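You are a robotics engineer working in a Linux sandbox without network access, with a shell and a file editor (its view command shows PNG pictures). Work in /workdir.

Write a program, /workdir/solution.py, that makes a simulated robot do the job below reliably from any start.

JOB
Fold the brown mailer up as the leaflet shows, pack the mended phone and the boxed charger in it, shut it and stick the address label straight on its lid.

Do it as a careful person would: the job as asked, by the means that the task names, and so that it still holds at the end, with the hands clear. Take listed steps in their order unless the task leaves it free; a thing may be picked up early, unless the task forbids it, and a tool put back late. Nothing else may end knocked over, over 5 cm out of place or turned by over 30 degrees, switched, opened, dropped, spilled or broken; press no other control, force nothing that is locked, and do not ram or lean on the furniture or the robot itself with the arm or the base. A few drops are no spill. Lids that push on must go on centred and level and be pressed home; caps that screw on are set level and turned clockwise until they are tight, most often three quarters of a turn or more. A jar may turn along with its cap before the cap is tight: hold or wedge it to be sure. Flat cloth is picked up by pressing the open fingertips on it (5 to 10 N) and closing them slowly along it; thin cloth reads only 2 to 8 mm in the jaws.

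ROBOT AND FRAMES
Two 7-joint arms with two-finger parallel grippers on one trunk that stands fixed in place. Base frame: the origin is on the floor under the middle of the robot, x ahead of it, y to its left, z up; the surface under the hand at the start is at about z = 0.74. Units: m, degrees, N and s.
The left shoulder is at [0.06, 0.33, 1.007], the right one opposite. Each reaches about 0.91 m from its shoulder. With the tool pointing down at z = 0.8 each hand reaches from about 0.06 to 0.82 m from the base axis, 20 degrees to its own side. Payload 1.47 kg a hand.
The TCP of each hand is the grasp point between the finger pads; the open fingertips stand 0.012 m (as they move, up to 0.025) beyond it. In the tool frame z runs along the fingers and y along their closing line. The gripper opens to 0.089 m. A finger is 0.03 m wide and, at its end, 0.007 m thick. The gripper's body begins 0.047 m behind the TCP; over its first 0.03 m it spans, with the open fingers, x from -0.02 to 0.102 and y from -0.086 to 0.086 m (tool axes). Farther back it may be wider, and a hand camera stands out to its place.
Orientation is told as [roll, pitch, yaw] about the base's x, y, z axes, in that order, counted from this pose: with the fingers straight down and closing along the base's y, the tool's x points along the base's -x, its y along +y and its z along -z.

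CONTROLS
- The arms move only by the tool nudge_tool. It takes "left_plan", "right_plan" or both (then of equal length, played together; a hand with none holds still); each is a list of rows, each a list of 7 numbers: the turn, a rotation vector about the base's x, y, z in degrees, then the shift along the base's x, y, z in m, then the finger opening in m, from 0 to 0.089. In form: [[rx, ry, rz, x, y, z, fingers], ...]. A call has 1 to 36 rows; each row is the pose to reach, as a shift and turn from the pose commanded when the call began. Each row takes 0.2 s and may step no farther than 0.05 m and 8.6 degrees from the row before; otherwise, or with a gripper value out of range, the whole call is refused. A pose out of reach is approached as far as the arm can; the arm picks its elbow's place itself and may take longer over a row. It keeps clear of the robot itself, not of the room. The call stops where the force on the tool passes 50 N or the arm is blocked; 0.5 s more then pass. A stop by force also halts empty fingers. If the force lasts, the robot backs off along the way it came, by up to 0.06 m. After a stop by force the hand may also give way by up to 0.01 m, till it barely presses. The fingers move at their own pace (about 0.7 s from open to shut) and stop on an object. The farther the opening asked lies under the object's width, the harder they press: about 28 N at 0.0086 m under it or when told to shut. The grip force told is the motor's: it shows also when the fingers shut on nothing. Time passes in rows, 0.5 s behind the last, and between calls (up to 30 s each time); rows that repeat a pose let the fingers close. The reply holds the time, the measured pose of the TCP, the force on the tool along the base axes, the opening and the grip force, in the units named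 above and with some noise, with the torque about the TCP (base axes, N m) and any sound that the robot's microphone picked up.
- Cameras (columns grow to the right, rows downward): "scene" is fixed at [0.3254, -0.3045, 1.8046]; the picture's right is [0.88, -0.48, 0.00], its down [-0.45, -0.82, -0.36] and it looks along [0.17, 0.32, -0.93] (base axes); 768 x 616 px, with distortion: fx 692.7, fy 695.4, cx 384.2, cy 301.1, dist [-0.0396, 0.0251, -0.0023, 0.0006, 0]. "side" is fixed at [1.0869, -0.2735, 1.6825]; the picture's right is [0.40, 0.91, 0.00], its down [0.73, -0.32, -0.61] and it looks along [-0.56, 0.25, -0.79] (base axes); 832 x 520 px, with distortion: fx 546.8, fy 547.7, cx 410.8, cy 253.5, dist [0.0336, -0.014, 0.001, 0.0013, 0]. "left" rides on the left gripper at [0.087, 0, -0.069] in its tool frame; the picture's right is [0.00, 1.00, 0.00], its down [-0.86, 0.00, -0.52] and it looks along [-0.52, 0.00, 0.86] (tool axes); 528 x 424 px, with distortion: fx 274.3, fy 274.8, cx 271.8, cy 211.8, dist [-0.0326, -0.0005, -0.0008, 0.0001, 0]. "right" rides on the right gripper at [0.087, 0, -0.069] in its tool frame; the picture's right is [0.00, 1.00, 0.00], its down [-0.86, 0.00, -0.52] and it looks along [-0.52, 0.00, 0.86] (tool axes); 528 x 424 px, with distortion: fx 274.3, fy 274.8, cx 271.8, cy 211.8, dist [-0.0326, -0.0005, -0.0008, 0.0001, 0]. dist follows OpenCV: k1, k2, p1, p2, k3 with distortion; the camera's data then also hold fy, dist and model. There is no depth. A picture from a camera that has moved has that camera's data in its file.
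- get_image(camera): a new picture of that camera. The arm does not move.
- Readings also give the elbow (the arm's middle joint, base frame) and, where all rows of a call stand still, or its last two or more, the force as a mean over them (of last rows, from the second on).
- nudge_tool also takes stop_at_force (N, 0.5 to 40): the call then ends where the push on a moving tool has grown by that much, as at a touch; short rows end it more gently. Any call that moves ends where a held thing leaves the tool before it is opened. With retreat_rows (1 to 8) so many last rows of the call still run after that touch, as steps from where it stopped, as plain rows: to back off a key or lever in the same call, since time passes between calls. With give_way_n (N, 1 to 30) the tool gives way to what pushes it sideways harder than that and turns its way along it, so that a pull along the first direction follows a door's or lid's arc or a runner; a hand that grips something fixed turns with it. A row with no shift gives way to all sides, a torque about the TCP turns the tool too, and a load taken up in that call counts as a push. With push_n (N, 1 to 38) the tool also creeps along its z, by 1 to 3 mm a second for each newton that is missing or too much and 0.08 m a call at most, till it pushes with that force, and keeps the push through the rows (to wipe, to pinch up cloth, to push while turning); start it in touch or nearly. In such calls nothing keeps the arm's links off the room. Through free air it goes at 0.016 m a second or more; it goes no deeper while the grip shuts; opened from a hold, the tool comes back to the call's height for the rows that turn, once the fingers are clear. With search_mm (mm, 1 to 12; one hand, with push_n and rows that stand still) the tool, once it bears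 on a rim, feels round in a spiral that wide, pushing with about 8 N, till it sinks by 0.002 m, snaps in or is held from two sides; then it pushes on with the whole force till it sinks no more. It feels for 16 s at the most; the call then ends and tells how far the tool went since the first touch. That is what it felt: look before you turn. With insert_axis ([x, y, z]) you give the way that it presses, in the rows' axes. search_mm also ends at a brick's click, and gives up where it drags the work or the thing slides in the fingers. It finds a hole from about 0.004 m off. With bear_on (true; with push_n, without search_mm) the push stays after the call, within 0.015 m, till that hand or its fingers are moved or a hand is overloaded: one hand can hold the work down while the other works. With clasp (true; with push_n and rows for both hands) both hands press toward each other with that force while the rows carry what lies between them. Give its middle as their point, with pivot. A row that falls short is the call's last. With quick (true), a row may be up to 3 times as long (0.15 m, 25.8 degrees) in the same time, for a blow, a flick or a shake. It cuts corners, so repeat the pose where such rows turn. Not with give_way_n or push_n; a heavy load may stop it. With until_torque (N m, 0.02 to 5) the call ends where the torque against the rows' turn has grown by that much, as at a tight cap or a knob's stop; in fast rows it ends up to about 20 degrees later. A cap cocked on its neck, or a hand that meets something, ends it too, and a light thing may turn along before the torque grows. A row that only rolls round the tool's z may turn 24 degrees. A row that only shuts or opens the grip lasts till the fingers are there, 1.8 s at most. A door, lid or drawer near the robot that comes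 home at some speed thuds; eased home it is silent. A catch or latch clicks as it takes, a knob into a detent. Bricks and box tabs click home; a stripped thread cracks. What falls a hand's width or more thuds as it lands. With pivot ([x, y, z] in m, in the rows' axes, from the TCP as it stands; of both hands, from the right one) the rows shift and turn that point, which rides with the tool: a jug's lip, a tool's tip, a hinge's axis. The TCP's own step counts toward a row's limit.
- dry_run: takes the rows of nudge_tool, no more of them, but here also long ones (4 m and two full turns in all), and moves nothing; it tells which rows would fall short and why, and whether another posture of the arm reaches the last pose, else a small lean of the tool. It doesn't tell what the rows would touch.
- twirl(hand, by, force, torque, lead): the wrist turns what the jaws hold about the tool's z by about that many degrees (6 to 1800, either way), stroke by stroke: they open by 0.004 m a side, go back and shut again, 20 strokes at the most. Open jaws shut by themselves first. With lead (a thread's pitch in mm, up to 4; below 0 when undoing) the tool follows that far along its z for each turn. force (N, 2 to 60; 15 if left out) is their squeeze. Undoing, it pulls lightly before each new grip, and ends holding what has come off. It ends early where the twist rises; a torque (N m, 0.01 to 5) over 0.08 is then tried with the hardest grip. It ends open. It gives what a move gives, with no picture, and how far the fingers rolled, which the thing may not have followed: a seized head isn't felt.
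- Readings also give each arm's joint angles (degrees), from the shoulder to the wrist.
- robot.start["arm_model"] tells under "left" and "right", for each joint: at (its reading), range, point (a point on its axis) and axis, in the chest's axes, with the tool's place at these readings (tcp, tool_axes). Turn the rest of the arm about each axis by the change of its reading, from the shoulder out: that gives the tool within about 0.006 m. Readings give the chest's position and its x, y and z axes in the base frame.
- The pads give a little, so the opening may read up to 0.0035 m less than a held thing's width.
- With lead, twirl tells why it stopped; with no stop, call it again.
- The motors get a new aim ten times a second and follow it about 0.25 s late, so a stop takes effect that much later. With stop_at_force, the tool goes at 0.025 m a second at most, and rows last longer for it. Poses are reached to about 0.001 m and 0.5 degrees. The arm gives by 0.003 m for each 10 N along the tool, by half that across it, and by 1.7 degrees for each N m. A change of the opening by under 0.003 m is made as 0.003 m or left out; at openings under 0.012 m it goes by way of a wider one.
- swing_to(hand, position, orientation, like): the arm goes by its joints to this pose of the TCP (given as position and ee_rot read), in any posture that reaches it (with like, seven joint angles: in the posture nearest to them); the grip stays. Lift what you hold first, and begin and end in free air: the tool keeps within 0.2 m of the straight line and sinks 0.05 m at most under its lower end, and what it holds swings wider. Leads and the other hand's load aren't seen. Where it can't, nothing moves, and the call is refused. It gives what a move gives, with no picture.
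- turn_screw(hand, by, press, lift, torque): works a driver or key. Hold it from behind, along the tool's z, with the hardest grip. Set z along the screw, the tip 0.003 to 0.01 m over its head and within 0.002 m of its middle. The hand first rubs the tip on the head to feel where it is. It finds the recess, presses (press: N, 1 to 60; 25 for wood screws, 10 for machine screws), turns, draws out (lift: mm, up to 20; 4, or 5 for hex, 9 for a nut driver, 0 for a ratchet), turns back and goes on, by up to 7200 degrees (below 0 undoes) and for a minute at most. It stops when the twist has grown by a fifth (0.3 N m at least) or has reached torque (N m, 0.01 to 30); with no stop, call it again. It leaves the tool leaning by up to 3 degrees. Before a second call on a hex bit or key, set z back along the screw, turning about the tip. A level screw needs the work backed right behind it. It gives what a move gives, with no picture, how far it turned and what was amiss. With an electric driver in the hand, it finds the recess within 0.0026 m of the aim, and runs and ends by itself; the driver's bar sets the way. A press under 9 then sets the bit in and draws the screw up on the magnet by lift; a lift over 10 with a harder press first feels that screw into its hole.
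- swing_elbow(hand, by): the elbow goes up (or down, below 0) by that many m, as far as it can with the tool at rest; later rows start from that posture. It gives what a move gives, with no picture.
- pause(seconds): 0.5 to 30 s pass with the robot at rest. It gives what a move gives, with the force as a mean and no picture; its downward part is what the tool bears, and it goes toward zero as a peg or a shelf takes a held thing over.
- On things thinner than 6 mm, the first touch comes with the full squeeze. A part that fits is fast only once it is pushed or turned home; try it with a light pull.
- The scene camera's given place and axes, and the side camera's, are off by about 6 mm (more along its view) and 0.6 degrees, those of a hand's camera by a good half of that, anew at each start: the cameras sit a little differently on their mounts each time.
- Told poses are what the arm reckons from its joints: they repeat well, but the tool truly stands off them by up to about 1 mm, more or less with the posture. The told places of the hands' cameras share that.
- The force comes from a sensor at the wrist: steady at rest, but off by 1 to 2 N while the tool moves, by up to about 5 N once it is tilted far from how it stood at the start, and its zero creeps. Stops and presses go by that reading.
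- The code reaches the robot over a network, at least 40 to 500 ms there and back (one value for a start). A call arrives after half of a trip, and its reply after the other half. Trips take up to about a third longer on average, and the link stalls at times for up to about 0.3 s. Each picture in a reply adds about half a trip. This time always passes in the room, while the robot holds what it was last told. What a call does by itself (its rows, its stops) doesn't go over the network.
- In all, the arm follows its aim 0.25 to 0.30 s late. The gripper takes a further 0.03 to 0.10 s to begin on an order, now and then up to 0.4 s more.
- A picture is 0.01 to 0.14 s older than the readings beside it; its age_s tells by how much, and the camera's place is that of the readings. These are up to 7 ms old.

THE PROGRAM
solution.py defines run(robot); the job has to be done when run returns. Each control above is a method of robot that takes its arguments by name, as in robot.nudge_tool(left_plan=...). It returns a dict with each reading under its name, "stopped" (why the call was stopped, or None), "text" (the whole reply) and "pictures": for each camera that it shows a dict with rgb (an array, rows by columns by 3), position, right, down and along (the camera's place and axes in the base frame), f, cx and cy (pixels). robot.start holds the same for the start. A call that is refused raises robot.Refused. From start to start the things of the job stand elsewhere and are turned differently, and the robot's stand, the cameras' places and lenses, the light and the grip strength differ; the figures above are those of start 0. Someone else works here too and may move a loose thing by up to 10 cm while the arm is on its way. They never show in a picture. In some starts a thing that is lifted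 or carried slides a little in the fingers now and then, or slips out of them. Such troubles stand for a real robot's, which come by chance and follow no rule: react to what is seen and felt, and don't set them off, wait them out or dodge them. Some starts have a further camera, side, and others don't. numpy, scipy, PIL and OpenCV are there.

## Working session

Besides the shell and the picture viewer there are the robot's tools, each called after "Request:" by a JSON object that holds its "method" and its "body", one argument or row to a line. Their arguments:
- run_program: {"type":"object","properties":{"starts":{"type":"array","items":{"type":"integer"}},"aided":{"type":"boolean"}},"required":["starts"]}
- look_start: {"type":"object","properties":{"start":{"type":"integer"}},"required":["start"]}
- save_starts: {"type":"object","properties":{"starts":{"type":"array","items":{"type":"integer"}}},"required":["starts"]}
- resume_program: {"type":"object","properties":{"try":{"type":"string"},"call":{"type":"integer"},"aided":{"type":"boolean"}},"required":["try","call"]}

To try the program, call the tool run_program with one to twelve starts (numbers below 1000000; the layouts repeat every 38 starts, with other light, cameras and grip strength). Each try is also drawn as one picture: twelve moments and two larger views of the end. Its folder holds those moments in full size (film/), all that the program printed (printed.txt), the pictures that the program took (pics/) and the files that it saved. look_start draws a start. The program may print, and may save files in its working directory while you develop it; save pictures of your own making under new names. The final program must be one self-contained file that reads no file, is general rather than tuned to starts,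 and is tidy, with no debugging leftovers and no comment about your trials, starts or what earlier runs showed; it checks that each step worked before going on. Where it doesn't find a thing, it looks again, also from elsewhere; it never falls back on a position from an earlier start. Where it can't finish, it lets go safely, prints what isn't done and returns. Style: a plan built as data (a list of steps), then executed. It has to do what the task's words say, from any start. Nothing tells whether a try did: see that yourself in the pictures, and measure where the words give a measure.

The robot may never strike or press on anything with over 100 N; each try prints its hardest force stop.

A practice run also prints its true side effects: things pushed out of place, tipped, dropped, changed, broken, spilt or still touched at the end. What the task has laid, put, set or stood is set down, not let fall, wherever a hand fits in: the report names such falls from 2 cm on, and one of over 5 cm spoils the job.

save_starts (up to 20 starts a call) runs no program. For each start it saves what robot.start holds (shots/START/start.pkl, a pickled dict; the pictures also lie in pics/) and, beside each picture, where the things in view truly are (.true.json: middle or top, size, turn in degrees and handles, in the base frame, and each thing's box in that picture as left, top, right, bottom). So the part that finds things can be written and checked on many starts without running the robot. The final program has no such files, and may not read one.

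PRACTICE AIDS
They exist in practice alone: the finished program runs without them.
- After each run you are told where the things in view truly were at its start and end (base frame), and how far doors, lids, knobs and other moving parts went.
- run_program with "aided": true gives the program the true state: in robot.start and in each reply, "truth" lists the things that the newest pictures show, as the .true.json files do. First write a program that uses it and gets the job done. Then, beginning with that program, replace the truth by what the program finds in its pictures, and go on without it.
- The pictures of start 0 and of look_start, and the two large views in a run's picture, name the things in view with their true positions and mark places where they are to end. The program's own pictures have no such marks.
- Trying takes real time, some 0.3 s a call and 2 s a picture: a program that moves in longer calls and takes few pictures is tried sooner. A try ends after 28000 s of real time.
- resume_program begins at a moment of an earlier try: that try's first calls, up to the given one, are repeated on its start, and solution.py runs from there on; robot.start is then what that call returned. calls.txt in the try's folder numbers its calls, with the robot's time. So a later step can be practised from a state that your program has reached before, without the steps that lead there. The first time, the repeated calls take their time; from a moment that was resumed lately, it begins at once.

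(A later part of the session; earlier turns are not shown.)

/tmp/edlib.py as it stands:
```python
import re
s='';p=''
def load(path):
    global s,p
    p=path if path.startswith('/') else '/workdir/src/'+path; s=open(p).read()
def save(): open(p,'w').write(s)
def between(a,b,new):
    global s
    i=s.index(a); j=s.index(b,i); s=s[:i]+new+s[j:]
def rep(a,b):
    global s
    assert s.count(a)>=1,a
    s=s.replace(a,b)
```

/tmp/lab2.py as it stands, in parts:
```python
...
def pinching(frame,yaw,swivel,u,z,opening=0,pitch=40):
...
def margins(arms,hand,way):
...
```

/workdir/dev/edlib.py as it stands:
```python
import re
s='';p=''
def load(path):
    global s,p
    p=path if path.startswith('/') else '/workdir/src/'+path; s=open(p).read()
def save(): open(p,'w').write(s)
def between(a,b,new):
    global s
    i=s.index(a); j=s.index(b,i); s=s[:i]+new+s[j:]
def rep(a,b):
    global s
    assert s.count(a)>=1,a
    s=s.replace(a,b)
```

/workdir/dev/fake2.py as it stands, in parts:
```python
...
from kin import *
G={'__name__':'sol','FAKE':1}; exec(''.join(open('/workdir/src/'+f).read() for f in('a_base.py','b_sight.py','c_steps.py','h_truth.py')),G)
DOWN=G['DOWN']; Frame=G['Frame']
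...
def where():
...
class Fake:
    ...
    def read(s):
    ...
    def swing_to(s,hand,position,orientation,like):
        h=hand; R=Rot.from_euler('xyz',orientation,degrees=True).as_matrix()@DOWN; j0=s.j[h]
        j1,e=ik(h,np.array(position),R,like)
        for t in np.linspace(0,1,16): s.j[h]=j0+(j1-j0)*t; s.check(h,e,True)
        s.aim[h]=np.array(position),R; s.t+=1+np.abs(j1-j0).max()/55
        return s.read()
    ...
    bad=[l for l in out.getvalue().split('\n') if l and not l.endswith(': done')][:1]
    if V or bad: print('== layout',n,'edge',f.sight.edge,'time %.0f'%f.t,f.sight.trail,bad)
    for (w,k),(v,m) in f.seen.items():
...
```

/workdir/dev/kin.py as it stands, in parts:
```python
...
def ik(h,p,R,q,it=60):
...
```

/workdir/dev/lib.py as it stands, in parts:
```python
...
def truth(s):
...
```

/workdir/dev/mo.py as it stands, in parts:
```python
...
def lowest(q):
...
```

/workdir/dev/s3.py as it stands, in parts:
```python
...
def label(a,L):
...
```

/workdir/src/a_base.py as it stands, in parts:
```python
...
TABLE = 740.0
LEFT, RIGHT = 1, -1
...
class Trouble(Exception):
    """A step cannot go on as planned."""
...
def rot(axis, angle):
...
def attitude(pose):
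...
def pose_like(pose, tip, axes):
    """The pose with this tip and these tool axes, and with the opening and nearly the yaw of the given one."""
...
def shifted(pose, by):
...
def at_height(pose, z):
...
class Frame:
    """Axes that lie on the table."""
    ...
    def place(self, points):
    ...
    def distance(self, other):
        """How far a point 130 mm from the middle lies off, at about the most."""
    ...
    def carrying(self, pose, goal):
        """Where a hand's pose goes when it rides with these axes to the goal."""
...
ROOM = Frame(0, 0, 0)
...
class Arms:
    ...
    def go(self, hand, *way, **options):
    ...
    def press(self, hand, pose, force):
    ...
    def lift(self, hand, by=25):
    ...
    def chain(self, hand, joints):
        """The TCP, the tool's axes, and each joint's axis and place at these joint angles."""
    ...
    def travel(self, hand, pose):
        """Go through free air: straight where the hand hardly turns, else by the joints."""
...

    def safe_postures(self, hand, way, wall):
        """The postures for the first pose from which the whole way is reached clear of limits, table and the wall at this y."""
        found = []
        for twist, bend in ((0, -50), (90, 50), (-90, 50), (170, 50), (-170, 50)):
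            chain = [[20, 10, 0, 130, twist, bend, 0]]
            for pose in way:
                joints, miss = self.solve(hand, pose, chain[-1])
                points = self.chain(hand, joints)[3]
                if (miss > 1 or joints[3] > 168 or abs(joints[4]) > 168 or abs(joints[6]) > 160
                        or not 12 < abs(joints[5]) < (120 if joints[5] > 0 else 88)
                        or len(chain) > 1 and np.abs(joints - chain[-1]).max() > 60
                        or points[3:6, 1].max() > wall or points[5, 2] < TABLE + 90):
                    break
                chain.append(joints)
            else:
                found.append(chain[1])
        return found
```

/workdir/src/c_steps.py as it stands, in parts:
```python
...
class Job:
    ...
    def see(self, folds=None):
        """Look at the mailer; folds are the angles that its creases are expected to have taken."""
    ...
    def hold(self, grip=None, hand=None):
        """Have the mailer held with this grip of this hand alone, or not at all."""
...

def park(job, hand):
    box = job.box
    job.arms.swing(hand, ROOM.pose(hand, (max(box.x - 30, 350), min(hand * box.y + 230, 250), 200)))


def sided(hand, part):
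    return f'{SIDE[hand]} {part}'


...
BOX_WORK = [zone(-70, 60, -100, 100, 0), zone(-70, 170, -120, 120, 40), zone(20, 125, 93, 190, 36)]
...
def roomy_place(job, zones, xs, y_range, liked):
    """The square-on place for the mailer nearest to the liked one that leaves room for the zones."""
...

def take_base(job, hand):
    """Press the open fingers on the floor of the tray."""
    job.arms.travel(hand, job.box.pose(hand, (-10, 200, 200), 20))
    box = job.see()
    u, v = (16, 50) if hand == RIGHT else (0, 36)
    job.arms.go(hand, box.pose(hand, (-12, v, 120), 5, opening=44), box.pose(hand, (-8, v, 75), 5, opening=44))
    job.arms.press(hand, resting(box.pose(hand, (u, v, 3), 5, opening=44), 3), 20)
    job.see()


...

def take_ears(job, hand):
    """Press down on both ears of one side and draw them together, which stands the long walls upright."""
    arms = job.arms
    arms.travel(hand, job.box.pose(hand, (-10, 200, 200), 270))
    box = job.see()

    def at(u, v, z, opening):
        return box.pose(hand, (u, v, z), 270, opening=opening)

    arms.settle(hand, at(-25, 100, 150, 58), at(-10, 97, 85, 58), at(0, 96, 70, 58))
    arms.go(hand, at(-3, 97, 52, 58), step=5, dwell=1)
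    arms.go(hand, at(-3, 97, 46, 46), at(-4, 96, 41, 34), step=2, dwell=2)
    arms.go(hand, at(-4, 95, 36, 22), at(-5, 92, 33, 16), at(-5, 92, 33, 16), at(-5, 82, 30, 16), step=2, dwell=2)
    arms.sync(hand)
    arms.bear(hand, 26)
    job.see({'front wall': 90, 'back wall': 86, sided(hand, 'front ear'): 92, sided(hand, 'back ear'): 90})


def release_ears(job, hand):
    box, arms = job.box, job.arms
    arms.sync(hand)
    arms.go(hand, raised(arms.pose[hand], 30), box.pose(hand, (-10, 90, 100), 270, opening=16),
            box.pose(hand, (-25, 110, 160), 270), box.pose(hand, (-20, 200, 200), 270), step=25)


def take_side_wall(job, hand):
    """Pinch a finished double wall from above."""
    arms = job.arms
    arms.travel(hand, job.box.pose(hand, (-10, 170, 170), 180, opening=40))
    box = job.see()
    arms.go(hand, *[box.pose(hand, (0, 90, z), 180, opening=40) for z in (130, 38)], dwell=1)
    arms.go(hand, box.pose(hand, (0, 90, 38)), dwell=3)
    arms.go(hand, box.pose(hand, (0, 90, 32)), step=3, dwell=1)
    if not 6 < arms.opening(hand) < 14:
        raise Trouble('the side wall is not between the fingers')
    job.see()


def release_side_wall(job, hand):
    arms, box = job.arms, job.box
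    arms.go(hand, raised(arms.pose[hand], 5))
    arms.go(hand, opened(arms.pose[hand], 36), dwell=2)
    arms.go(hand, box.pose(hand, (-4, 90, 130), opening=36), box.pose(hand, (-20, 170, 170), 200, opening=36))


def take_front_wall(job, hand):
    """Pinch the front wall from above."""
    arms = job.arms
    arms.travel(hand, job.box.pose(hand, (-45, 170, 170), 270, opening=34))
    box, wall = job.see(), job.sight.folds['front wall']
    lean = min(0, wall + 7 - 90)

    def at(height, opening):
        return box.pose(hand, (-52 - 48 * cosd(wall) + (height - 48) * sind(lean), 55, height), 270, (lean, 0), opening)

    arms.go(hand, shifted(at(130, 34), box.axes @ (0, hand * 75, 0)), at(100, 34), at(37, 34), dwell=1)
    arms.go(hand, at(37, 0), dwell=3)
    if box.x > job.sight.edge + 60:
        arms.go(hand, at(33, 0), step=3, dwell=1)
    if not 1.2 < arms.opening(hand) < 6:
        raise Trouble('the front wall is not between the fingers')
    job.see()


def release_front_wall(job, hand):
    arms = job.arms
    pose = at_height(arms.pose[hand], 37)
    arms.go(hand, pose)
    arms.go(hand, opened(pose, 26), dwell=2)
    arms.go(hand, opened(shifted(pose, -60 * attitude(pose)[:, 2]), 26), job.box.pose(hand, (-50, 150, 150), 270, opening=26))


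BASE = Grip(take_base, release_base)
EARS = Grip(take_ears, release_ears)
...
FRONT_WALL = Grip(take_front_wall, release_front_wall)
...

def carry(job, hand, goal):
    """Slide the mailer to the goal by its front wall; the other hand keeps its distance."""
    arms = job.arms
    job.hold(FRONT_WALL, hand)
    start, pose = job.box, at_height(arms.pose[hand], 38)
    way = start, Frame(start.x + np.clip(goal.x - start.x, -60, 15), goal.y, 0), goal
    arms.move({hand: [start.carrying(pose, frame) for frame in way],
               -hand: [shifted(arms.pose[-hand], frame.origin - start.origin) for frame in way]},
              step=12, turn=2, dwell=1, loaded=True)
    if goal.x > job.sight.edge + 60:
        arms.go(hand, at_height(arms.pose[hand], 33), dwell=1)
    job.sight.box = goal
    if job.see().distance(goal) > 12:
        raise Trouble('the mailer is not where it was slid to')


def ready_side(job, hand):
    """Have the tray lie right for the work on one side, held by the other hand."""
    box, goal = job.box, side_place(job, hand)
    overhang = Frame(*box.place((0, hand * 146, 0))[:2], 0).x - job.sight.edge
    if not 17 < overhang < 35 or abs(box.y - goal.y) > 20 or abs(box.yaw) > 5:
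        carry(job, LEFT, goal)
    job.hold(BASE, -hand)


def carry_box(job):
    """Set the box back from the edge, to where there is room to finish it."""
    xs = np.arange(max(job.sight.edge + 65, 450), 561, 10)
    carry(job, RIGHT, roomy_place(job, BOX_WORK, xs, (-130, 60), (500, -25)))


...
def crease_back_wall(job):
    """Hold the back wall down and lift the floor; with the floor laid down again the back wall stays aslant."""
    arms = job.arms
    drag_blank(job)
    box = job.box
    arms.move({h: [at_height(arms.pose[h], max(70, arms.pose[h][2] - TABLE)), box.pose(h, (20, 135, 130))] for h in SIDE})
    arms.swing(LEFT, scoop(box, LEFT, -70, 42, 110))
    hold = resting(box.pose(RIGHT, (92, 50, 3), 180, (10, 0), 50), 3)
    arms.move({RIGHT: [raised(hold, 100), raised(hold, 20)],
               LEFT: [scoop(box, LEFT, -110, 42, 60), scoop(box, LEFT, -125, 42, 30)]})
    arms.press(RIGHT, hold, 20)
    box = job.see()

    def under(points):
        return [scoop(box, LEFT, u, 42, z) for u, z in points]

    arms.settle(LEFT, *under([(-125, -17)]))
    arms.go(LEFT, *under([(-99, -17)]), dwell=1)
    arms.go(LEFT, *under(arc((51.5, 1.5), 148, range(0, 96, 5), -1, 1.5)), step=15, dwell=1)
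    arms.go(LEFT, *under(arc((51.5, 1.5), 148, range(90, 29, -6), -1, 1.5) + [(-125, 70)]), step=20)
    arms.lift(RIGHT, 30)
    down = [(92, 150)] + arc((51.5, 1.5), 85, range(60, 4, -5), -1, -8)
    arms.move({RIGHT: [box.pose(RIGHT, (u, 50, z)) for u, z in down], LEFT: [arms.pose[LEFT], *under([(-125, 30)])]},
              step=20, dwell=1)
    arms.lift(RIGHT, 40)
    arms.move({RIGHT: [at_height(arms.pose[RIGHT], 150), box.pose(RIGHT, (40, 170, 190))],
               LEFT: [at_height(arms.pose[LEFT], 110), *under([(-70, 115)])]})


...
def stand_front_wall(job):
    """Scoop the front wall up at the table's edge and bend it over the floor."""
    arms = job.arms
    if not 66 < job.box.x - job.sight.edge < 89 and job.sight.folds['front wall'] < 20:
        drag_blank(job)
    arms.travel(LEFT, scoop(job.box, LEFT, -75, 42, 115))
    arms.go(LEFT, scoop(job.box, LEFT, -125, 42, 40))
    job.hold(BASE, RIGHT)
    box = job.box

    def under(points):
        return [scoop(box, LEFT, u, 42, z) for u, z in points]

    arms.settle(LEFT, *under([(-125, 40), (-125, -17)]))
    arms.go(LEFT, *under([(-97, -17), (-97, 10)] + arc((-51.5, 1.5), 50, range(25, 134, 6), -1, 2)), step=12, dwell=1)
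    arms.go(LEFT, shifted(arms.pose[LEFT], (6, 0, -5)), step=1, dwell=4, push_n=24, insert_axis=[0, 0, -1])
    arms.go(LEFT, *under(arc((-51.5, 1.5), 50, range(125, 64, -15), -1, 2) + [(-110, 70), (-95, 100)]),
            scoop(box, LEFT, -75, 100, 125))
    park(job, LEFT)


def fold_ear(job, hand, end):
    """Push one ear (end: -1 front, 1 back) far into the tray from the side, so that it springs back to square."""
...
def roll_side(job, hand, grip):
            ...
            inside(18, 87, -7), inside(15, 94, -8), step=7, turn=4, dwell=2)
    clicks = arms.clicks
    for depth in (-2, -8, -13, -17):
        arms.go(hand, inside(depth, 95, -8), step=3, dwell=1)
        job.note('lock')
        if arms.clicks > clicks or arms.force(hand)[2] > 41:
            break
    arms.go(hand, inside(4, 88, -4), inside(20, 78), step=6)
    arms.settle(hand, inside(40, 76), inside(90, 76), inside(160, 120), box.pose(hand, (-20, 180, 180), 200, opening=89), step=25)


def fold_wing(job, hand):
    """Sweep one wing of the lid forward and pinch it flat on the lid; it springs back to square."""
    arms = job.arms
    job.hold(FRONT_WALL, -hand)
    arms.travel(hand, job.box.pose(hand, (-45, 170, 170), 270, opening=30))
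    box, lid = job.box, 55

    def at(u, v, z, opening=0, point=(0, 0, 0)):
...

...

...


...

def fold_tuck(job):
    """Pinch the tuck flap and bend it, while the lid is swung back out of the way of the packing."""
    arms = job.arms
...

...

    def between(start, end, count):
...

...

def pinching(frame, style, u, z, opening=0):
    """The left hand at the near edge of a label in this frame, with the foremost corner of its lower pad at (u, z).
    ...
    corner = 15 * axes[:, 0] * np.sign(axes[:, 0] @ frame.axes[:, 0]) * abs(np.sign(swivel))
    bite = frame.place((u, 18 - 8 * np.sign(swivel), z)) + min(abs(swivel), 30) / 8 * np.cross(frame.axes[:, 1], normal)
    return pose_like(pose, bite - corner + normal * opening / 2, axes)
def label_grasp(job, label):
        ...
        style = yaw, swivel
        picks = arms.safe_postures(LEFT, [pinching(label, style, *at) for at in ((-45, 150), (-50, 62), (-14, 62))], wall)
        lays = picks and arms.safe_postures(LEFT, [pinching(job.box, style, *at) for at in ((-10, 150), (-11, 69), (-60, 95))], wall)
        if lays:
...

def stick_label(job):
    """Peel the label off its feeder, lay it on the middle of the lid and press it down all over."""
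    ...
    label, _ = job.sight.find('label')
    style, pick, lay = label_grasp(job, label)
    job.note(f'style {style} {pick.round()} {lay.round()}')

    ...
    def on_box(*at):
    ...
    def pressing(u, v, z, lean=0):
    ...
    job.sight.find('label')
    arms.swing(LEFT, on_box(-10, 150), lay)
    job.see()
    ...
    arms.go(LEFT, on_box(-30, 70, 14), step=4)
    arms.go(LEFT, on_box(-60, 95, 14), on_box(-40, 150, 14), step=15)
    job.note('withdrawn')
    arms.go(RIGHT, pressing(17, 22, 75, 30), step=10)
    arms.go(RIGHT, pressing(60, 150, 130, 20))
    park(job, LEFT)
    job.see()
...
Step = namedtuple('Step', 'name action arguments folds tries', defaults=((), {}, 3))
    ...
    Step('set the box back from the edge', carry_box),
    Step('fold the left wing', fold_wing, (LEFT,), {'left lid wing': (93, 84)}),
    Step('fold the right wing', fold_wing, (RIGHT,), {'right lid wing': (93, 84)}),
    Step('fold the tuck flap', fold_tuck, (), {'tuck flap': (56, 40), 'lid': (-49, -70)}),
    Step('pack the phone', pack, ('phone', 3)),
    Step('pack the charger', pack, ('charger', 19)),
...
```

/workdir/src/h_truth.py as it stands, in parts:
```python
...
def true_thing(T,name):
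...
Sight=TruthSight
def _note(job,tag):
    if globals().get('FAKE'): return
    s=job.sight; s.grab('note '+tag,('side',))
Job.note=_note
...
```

```bash
cd /workdir; cat > /tmp/ed.py <<'E'
exec(open('/workdir/dev/edlib.py').read())
load('c_steps.py')
between('def park(','def sided','''def beside(box, hand, yaw, opening=0):
    """A pose to wait in: beside the mailer, and not too near the shoulder."""
    return box.pose(hand, (max(-10, 385 - box.x), 200, 200), yaw, opening=opening)


def wait(job, hand, yaw, opening=0, box=None):
    """Rise and go to wait beside the mailer, or beside the place that it is to go to."""
    arms = job.arms
    if arms.pose[hand][2] < TABLE + 110:
        arms.go(hand, at_height(arms.pose[hand], 150))
    arms.travel(hand, beside(box or job.box, hand, yaw, opening))


''')
between('def take_base(','def take_ears','''def over_base(box, hand, u, v, z):
    return box.pose(hand, (u, v, z), np.interp(hand * box.y, (80, 200), (5, 20)), opening=44)


def take_base(job, hand):
    """Press the open fingers on the floor of the tray."""
    wait(job, hand, 30)
    box = job.see()
    u, v = (16, 50) if hand == RIGHT else (0, 36)
    job.arms.go(hand, over_base(box, hand, -5, 150, 170), over_base(box, hand, -12, v, 120), over_base(box, hand, -8, v, 75))
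    job.arms.press(hand, over_base(box, hand, u, v, 3), 20)
    job.see()


def release_base(job, hand):
    box = job.box
    job.arms.lift(hand)
    job.arms.go(hand, over_base(box, hand, -10, 40, 75), over_base(box, hand, -15, 50, 120), over_base(box, hand, -5, 150, 170),
                beside(box, hand, 30))


''')
rep("    arms.travel(hand, job.box.pose(hand, (-10, 200, 200), 270))","    wait(job, hand, 270)")
rep("box.pose(hand, (-25, 110, 160), 270), box.pose(hand, (-20, 200, 200), 270), step=25)","box.pose(hand, (-25, 110, 160), 270), beside(box, hand, 270), step=25)")
rep("    arms.travel(hand, job.box.pose(hand, (-45, 170, 170), 270, opening=34))","    wait(job, hand, 270, 34)")
rep("arms.go(hand, shifted(at(130, 34), box.axes @ (0, hand * 75, 0)), at(100, 34)","arms.go(hand, box.pose(hand, (-40, 160, 160), 270, opening=34), at(100, 34)")
rep("job.box.pose(hand, (-50, 150, 150), 270, opening=26))","job.box.pose(hand, (-40, 160, 160), 270, opening=26),\n            beside(job.box, hand, 270, 26))")
between('def carry(job','def ready_side','''def carry(job, goal, yaw):
    """Slide the mailer to the goal by its front wall, while the right hand waits with this yaw."""
    arms = job.arms
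    if job.holding != (FRONT_WALL, LEFT):
        job.hold()
    wait(job, RIGHT, yaw, box=Frame(goal.x, min(goal.y, job.box.y), 0))
    job.hold(FRONT_WALL, LEFT)
    start, pose = job.box, at_height(arms.pose[LEFT], 38)
    way = start, Frame(start.x + np.clip(goal.x - start.x, -60, 15), goal.y, 0), goal
    arms.go(LEFT, *[start.carrying(pose, frame) for frame in way], step=12, turn=2, dwell=1, loaded=True)
    if goal.x > job.sight.edge + 60:
        arms.go(LEFT, at_height(arms.pose[LEFT], 33), dwell=1)
    job.sight.box = goal
    if job.see().distance(goal) > 12:
        raise Trouble('the mailer is not where it was slid to')


''')
rep("carry(job, LEFT, goal)","carry(job, goal, 30)")
rep("carry(job, RIGHT, roomy_place(job, BOX_WORK, xs, (-130, 60), (500, -25)))","carry(job, roomy_place(job, BOX_WORK, xs, (-130, 60), (500, -25)), 270)")
rep("    arms.travel(hand, job.box.pose(hand, (-45, 170, 170), 270, opening=30))\n","    wait(job, hand, 270, 30)\n")
rep('''    Step('fold the left wing', fold_wing, (LEFT,), {'left lid wing': (93, 84)}),
    Step('fold the right wing', fold_wing, (RIGHT,), {'right lid wing': (93, 84)}),
''','''    Step('fold the right wing', fold_wing, (RIGHT,), {'right lid wing': (93, 84)}),
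    Step('fold the left wing', fold_wing, (LEFT,), {'left lid wing': (93, 84)}),
''')
i=s.index('def fold_tuck'); j=s.index('# -----',i)
s=s[:i]+s[i:j].replace('LEFT','@').replace('RIGHT','LEFT').replace('@','RIGHT')+s[j:]
rep("    park(job, LEFT)\n\n\ndef fold_ear","    wait(job, LEFT, 270)\n\n\ndef fold_ear")
rep("    park(job, LEFT)\n","    wait(job, LEFT, 180)\n")
rep("box.pose(hand, (-20, 180, 180), 200, opening=89)","beside(box, hand, 200, 89)")
rep("    arms.travel(hand, job.box.pose(hand, (-10, 170, 170), 180, opening=40))\n","    wait(job, hand, 180, 40)\n")
rep("box.pose(hand, (-20, 170, 170), 200, opening=36))","beside(box, hand, 200, 36))")
rep("arms.go(hand, *[box.pose(hand, (0, 90, z), 180, opening=40) for z in (130, 38)], dwell=1)","arms.go(hand, *[box.pose(hand, at, 180, opening=40) for at in ((-10, 170, 170), (0, 90, 130), (0, 90, 38))], dwell=1)")
rep("box.pose(hand, (-4, 90, 130), opening=36), ","box.pose(hand, (-4, 90, 130), opening=36), box.pose(hand, (-10, 170, 170), opening=36),\n            ")
save()
E
python3 /tmp/ed.py; grep -n "park" src/*.py; time dev/fk
```

```text
carry:577/wait:373 swing lid 20:0 30:0
crease_back_wall:614/drag_blank:563 drag brush 18:16 11:9 15:2
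crease_back_wall:617 other 4:-4
fold_ear:702 swing low 20:-46 30:-42
fold_ear:703 hit26 17:-2
fold_ear:704 hit26 17:-3
ready_side:594/carry:581 J7 20:175 30:175 32:172 34:173 3:174
ready_side:595/release_front_wall:528 J7 20:175 30:175 32:172 34:173 3:174
ready_side:595/release_front_wall:529 J7 20:175 30:175 32:172 34:173 3:174
ready_side:595/release_front_wall:530 J7 20:175 30:175 34:170 3:174
roll_side:756 hit26 34:-2
roll_side:779 hit6 34:11
roll_side:783 hit6 34:11
stand_back_wall:659 reach 17:5
stand_front_wall:688/wait:373 other 4:-10
stick_label:1000 swing low 16:-25
stick_label:1006 other 16:-12
stick_label:1008 other 16:-10
stick_label:1009 other 16:-12
stick_label:1014/wait:373 other 24:-9 32:-13 34:-9
take_ears:463/wait:373 swing lid 18:0 20:0 22:0 28:0 30:0 7:0 9:0 21:0 25:0
real	0m55.354s
user	1m49.138s
sys	0m0.380s
```

```bash
cd /workdir; cat > /tmp/ed.py <<'E'
exec(open('/workdir/dev/edlib.py').read())
load('c_steps.py')
i=s.index('def take_front_wall'); j=s.index('BASE = Grip',i)
s=s[:i]+s[i:j].replace('270','yaw').replace('(job, hand):','(job, hand, yaw=270):')+s[j:]
between('def carry(job','def ready_side','''def carry(job, goal):
    """Slide the mailer to the goal by its front wall."""
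    arms = job.arms
    job.hold()
    wait(job, RIGHT, None, box=Frame(goal.x, min(goal.y, job.box.y), 0))
    take_front_wall(job, LEFT, 90)
    start, pose = job.box, at_height(arms.pose[LEFT], 38)
    way = start, Frame(start.x + np.clip(goal.x - start.x, -60, 15), goal.y, 0), goal
    arms.go(LEFT, *[start.carrying(pose, frame) for frame in way], step=12, turn=2, dwell=1, loaded=True)
    job.sight.box = goal
    release_front_wall(job, LEFT, 90)
    if job.see().distance(goal) > 12:
        raise Trouble('the mailer is not where it was slid to')


''')
rep("wait(job, RIGHT, None, box=","wait(job, RIGHT, 100, box=")
rep("carry(job, goal, 30)","carry(job, goal)")
rep("(500, -25)), 270)","(500, -25)))")
rep("    wait(job, LEFT, 270)\n\n\ndef fold_ear","    job.hold()\n\n\ndef fold_ear")
rep('''    Step('fold the right wing', fold_wing, (RIGHT,), {'right lid wing': (93, 84)}),
    Step('fold the left wing', fold_wing, (LEFT,), {'left lid wing': (93, 84)}),
''','''    Step('fold the left wing', fold_wing, (LEFT,), {'left lid wing': (93, 84)}),
    Step('fold the right wing', fold_wing, (RIGHT,), {'right lid wing': (93, 84)}),
''')
i=s.index('def fold_tuck'); j=s.index('# -----',i)
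s=s[:i]+s[i:j].replace('LEFT','@').replace('RIGHT','LEFT').replace('@','RIGHT')+s[j:]
rep('''    job.hold(FRONT_WALL, -hand)
    wait(job, hand, 270, 30)
''','''    job.hold()
    wait(job, hand, 270, 30)
    job.hold(FRONT_WALL, -hand)
''')
rep("box.pose(h, (20, 135, 130))]","box.pose(h, (20, 135, 130) if h == LEFT else (50, 190, 150))]")
rep("pressing(60, 150, 130, 20))\n    wait","pressing(60, 150, 130, 20), beside(job.box, RIGHT, 270))\n    wait")
rep("18 - 8 * np.sign(swivel), z)","18 - 8 * np.sign(swivel) + 0.45 * max(swivel, 0), z)")
save()
load('/workdir/dev/fake2.py')
rep("        j1,e=ik(h,np.array(position),R,like)\n","        j1,e=ik(h,np.array(position),R,like)\n        if V: print('   swing',where(),h,j0.round(),j1.round(),file=sys.stderr)\n")
save()
E
python3 /tmp/ed.py; time dev/fk; python3 dev/fake2.py -v 16 2>&1 | grep -i label
```

```text
carry:576/wait:373 swing lid 18:0 20:0 22:0 28:0 30:0 3:0 7:0 9:0 21:0 25:0
crease_back_wall:612/drag_blank:563 drag brush 18:16 11:9 15:2
fold_ear:701 hit26 17:-2
fold_ear:702 hit26 17:-3
roll_side:754 hit26 34:-2
roll_side:777 hit6 34:11
roll_side:781 hit6 34:11
stand_back_wall:657 reach 17:5
stick_label:1005 other 16:-7 30:-14
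stick_label:1007 other 16:-0 30:-14
stick_label:1008 other 16:-4
stick_label:999 swing low 16:-22
take_ears:463/wait:373 swing lid 18:0 20:0 22:0 28:0 30:0 7:0 9:0 21:0 25:0
   swing stick_label:991 left [ 30.   4. -12. 115.   1.  62.  18.] [  39.    9.    0.  162.   99.  -62. -129.]
   swing stick_label:999 left [  40.    9.   -0.  162.   99.  -61. -129.] [ 61.  29.  -0. 102. -56.  83.  15.]
   swing stick_label:1013/wait:373 left [ 62.  26.   1. 105. -55.  85.  17.] [ 20.  -2.   0. 120.  -0.  62.  20.]
stick_label:1005 other 16:-7 right
stick_label:1007 other 16:-0 left
stick_label:1008 other 16:-4 left
stick_label:999 swing low 16:-22 left
real	0m53.582s
user	1m44.583s
sys	0m0.291s
```

```bash
cd /workdir; python3 - <<'E'
src=open('/tmp/lab2.py').read().split('for n in range(38)')[0]
exec(src)
for n in (16,30,34,0,28,29,24,9,21,18,22,7,20):
    L=true_thing(truth(n),'label')[0]; print(n,'%.0f %.0f %.0f'%(L.x,L.y,L.yaw))
    for pitch in(30,40,50,60):
        out=[]
        for s in(-20,0,10,20,30,40):
            for yaw in(270,90):
                r=margins(arms,LEFT,[pinching(L,yaw,s,*a,pitch=pitch) for a in((-45,150),(-50,62),(-14,62))])
                r=[x for x in r if x[0]>=2]
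                if r and yaw==270: out.append('%d:%s'%(s,'/'.join(sorted({'%d,%d'%(round(x[1][4],-1),round(x[1][5],-1)) for x in r}))))
        print('    p%d'%pitch,' '.join(out))
for s in(-20,0,20,40):
  for yaw in(270,90): print('lay',s,yaw,[(x[0],x[1][3:].astype(int).tolist()) for x in margins(arms,LEFT,[pinching(Frame(500,-25,0),yaw,s,*a) for a in((-10,150),(-11,69),(-60,95))])][:3])
E
```

```text
16 439 382 7
    p30 40:100,-70
    p40 40:100,-60
    p50 30:110,-50 40:110,-60
    p60 20:120,-40 30:120,-50 40:120,-60
30 438 235 -8
    p30 30:100,-60 40:-80,70/100,-70
    p40 30:100,-60 40:-70,70/110,-60
    p50 20:110,-50 30:110,-60 40:120,-60
    p60 10:130,-30/140,-30 20:130,-40 30:120,-50 40:130,-60
34 380 245 19
    p30 0:110,-60 10:120,-60 20:-60,80/120,-70 30:-50,80/130,-70 40:-50,90/130,-80
    p40 10:120,-60 20:-50,70/130,-60 30:-50,80/130,-70 40:-40,90/140,-80
    p50 0:120,-50 10:130,-60 20:130,-60 30:-40,80/140,-70 40:-40,80/140,-80
    p60 0:140,-40 10:140,-50 20:140,-60 30:140,-70 40:140,-80
0 502 331 -6
    p30 -20:-70,-60 40:-100,60/80,-70
    p40 -20:-90,-50/90,30 20:-120,20 30:80,-50 40:-90,50/90,-60
    p50 -20:-110,-40/70,30 30:100,-50 40:100,-60
    p60 -20:50,40 20:120,-30 30:120,-40 40:110,-60
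28 515 382 6
    p30 -20:120,30 10:-150,20 20:-130,30 30:-110,50/70,-60 40:-90,60/90,-70
    p40 -20:-70,-40/100,20/110,20 20:-110,20/70,-40 30:-90,40/90,-50 40:-80,60/100,-60
    p50 -20:-100,-40/80,20 20:100,-40 30:100,-50 40:110,-60
    p60 -20:60,30 20:120,-40 30:120,-50 40:120,-60
29 510 375 -4
    p30 -20:-80,-60/100,40 0:150,20 20:-150,20 30:-120,40 40:-110,50/70,-70
    p40 -20:-90,-50/90,40 20:-130,10 30:-110,30/70,-50 40:-100,50/80,-60
    p50 -20:-110,-40/70,40 30:90,-40 40:100,-50
    p60 -20:50,40 20:120,-30 30:110,-40 40:110,-50
24 535 402 13
    p30 -20:140,30 10:-140,20/-140,30 20:-120,40/60,-60 30:-100,50/80,-60 40:-90,60/90,-70
    p40 -20:-60,-40/120,20 10:-120,10/60,-40 20:-100,30/80,-50 30:-90,50/90,-60 40:-80,60/100,-60
    p50 -20:-90,-30/90,20 10:100,-30 20:100,-40 30:110,-50 40:110,-60
    p60 -20:60,20 10:140,-30 20:130,-40 30:120,-50 40:120,-60
9 431 402 -18
    p30 -20:-110,-70/70,70
    p40 -20:-120,-60/60,60
    p50 -20:-130,-60/50,60
    p60 -20:40,60
21 484 349 -36
    p30 -20:-120,-70/70,70 0:-100,-60/90,50 10:-80,-60/100,40 20:120,30
    p40 -20:-120,-70/60,70 0:-100,-50/80,40 10:-90,-50/90,30 20:110,20
    p50 -20:-130,-60/50,60 0:-120,-40/60,40 10:-110,-40/70,20
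    p60 -20:40,60 0:40,40
18 531 442 -17
    p30 -20:-100,-70/80,60 0:-80,-60/100,40 10:-60,-60/120,30 20:-30,-60/150,30 40:-160,30
    p40 -20:-110,-60/70,60 0:-90,-40/90,30 10:-70,-40/110,20 20:-40,-40 40:-140,20
    p50 -20:-130,-60/60,50 0:-110,-40/70,30 10:-100,-30 20:-50,-20 30:40,-30 40:60,-40
    p60 -20:40,50 0:40,30 30:100,-20 40:80,-40
22 500 268 7
    p30 0:-130,30 10:-110,40/70,-60 20:-90,50/90,-60 30:-80,60/100,-70 40:-70,70/110,-70
    p40 0:-120,10 10:-90,30/80,-40 20:-80,40/100,-50 30:-70,60/110,-60 40:-70,70/120,-70
    p50 10:110,-40 20:110,-50 30:120,-60 40:120,-70
    p60 10:130,-40 20:130,-50 30:130,-60 40:130,-70
7 504 223 5
    p30 0:-120,30 10:-100,40/80,-60 20:-90,60/90,-60 30:-80,70/100,-70 40:-70,80/110,-70
    p40 0:-110,20/70,-40 10:-90,30/90,-50 20:-80,50/100,-50 30:-70,60/110,-60 40:-60,70/120,-70
    p50 0:100,-30 10:110,-40 20:120,-50 30:120,-60 40:120,-70
    p60 0:140,-30 10:140,-40 20:130,-50 30:130,-60 40:130,-70
20 426 228 37
    p30 -20:90,-60 0:-70,70/110,-70 10:-60,80/120,-70 20:-50,80/130,-80 30:-50,90/130,-80 40:-40,100
    p40 -20:100,-50 0:-60,60/120,-60 10:-50,70/130,-70 20:-50,80/130,-70 30:-40,90/140,-80 40:-40,100
    p50 -20:100,-40 0:-50,50/130,-60 10:-50,60/140,-60 20:-40,70/140,-70 30:-40,80/140,-80 40:-30,90
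    p60 -20:120,-30 0:140,-50 10:140,-60 20:150,-70 30:150,-80 40:150,-90
lay -20 270 [(23, [141, 51, -33, 81]), (4, [131, -125, 14, -119]), (4, [131, -124, 14, -120])]
lay -20 90 [(23, [141, 51, -34, -99]), (23, [141, 51, -34, -99]), (4, [131, -124, 14, 60])]
lay 0 270 [(34, [113, 103, -46, 35]), (34, [113, 103, -46, 35]), (13, [130, -83, 36, -152])]
lay 0 90 [(20, [113, 103, -46, -145]), (26, [130, -83, 36, 28]), (26, [130, -83, 36, 28])]
lay 20 270 [(22, [86, 120, -68, 17]), (22, [86, 120, -68, 18]), (4, [118, -65, 61, -161])]
lay 20 90 [(2, [86, 120, -68, -163]), (47, [118, -65, 61, 19]), (47, [118, -65, 61, 19])]
lay 40 270 []
lay 40 90 [(36, [96, -55, 86, 14]), (36, [96, -55, 86, 14]), (36, [96, -55, 86, 14])]
```

```bash
cd /workdir; cat > /tmp/ed.py <<'E'
exec(open('/workdir/dev/edlib.py').read())
load('c_steps.py')
between('def pinching(','def stick_label','''def pinching(frame, swivel, pitch, u, z, opening=0):
    """The left hand at the near edge of a label in this frame, with the foremost corner of its lower pad at (u, z).

    The hand swivels in the plane of its pads, which leaves the label's bend as it is.
    """
    pose = frame.pose(LEFT, (0, 0, 0), 270, (pitch - 90, 0), opening)
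    _, normal, ahead = attitude(pose).T * np.sign(attitude(pose)[2, 1])
    axes = rot(normal, swivel) @ attitude(pose)
    bite = frame.place((u, 18 - 8 * np.sign(swivel) + 0.45 * max(swivel, 0), z)) + min(abs(swivel), 30) / 8 * attitude(pose)[:, 2]
    return pose_like(pose, bite + 15 * np.sign(swivel) * axes[:, 0] + normal * opening / 2, axes)


def label_grasp(job, label):
    """The plainest swivel and pitch that reach the label and the lid, and the arm's posture at both."""
    arms, wall = job.arms, max(420, label.y + 110)
    for swivel, pitch in sorted(itertools.product((0, 10, -10, 20, -20, 30), (40, 50, 60)), key=lambda s: abs(s[0]) + 1.5 * s[1]):
        picks = arms.safe_postures(LEFT, [pinching(label, swivel, pitch, *at) for at in ((-45, 160), (-50, 62), (-14, 62))], wall)
        lays = picks and arms.safe_postures(LEFT, [pinching(job.box, swivel, 40, *at) for at in ((-10, 160), (-11, 69), (-60, 95))], wall)
        pairs = [(pick, lay) for pick in picks for lay in lays if arms.lowest(LEFT, pick, lay) > 125]
        if pairs:
            return swivel, pitch, *min(pairs, key=lambda pair: np.abs(pair[0] - pair[1]).max())
    raise Trouble('the label cannot be reached')


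''')
rep("_, normal, ahead = attitude(pose).T * np.sign(attitude(pose)[2, 1])","normal = attitude(pose)[:, 1] * np.sign(attitude(pose)[2, 1])")
rep("style, pick, lay =","swivel, pitch, pick, lay =")
rep("f'style {style} ","f'style {swivel} {pitch} ")
rep("pinching(label, style, *at)","pinching(label, swivel, pitch, *at)")
rep("pinching(job.box, style, *at)","pinching(job.box, swivel, 40, *at)")
rep("(-45, 150)","(-45, 160)")
rep("on_box(-10, 150)","on_box(-10, 160)")
rep("on_box(-40, 150, 14)","on_box(-40, 165, 14)")
save()
load('a_base.py')
rep("    def safe_postures(",'''    def lowest(self, hand, start, end):
        """How low above the table the TCP comes between two postures."""
        return min(self.chain(hand, joints)[0][2] for joints in np.linspace(start, end, 9)) - TABLE

    def safe_postures(''')
save()
load('h_truth.py')
rep("    if globals().get('FAKE'): return\n","    if globals().get('FAKE'): return 'style' in tag and G_STYLES.append(tag)\n")
rep("def _note(","G_STYLES=[]\ndef _note(")
save()
load('/workdir/dev/fake2.py')
rep("    if V or bad:","    if G['G_STYLES'] and not G['G_STYLES'][-1].startswith('style 0 40'): print('style',n,G['G_STYLES'][-1][6:])\n    if V or bad:")
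save()
E
python3 /tmp/ed.py; time dev/fk | grep -i "label\|style"; python3 - <<'E'
exec(''.join(open('/workdir/src/'+f).read() for f in('a_base.py','b_sight.py','c_steps.py')))
for s in(0,30,-20):
    p=pinching(ROOM,s,40,-14,80,20); A=attitude(p)
    print(s,[ (p[:3]+A@(x,y*10,0)-(0,0,740)).round(0).tolist() for x in(-15,15) for y in(-1,1)],A[:,2].round(2))
E
```

```text
style 0 -10 40 [ -4. -29.   0. 165. 101.  18. -19.] [ 62.  16.   0. 130.  83. -36.  53.]
style 16 20 60 [ 20. -15.   0. 151. 126. -40. -16.] [ 64.  40.   0.  92. 119. -66.  19.]
style 22 10 40 [ 44.  -6.   0. 162.  85. -44.  50.] [ 64.  31.   0. 105. 113. -55.  26.]
style 24 10 40 [ 13.  -8.   0. 165.  58. -35.  56.] [ 64.  31.   0. 105. 113. -55.  26.]
style 28 20 40 [ 22.  -6.   0. 165.  70. -43.  49.] [ 64.  40.   0.  92. 119. -66.  19.]
style 30 30 40 [ 60.   1.   0. 161. 100. -58.  47.] [ 64.  55.   0.  67. 124. -81.   9.]
style 34 10 40 [ 73.  -3.   0. 159. 121. -60.  55.] [ 64.  31.   0. 105. 113. -55.  26.]
style 9 -10 40 [-44. -31.   0. 165.  67.  54. -23.] [ 62.  16.   0. 130.  83. -36.  53.]
style 19 10 40 [-11.  -7.   0. 165. -16. -30.  89.] [ 64.  31.   0. 105. 113. -55.  26.]
style 25 10 40 [ 38.  -2.   0. 157.  97. -49.  49.] [ 64.  31.   0. 105. 113. -55.  26.]
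style 29 -10 40 [-13. -26.   0. 162.  96.  23. -18.] [ 62.  16.   0. 130.  83. -36.  53.]
style 35 10 40 [ -7.  -5.   0. 163. -14. -29.  88.] [ 64.  31.   0. 105. 113. -55.  26.]
stick_label:1006 other 30:-14
stick_label:1008 other 30:-14
0 [[-14.0, 3.0, 80.0], [-1.0, 3.0, 95.0], [-14.0, 33.0, 80.0], [-1.0, 33.0, 95.0]] [ 0.77  0.   -0.64]
30 [[-11.0, 24.0, 78.0], [2.0, 24.0, 93.0], [-23.0, 49.0, 87.0], [-10.0, 49.0, 103.0]] [ 0.66  0.5  -0.56]
-20 [[-20.0, -2.0, 85.0], [-7.0, -2.0, 100.0], [-12.0, 26.0, 78.0], [1.0, 26.0, 94.0]] [ 0.72 -0.34 -0.6 ]
real	0m51.551s
user	1m40.726s
sys	0m0.322s
```

```bash
cd /workdir; src/mk h_truth.py
```

```text
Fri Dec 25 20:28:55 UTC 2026
```

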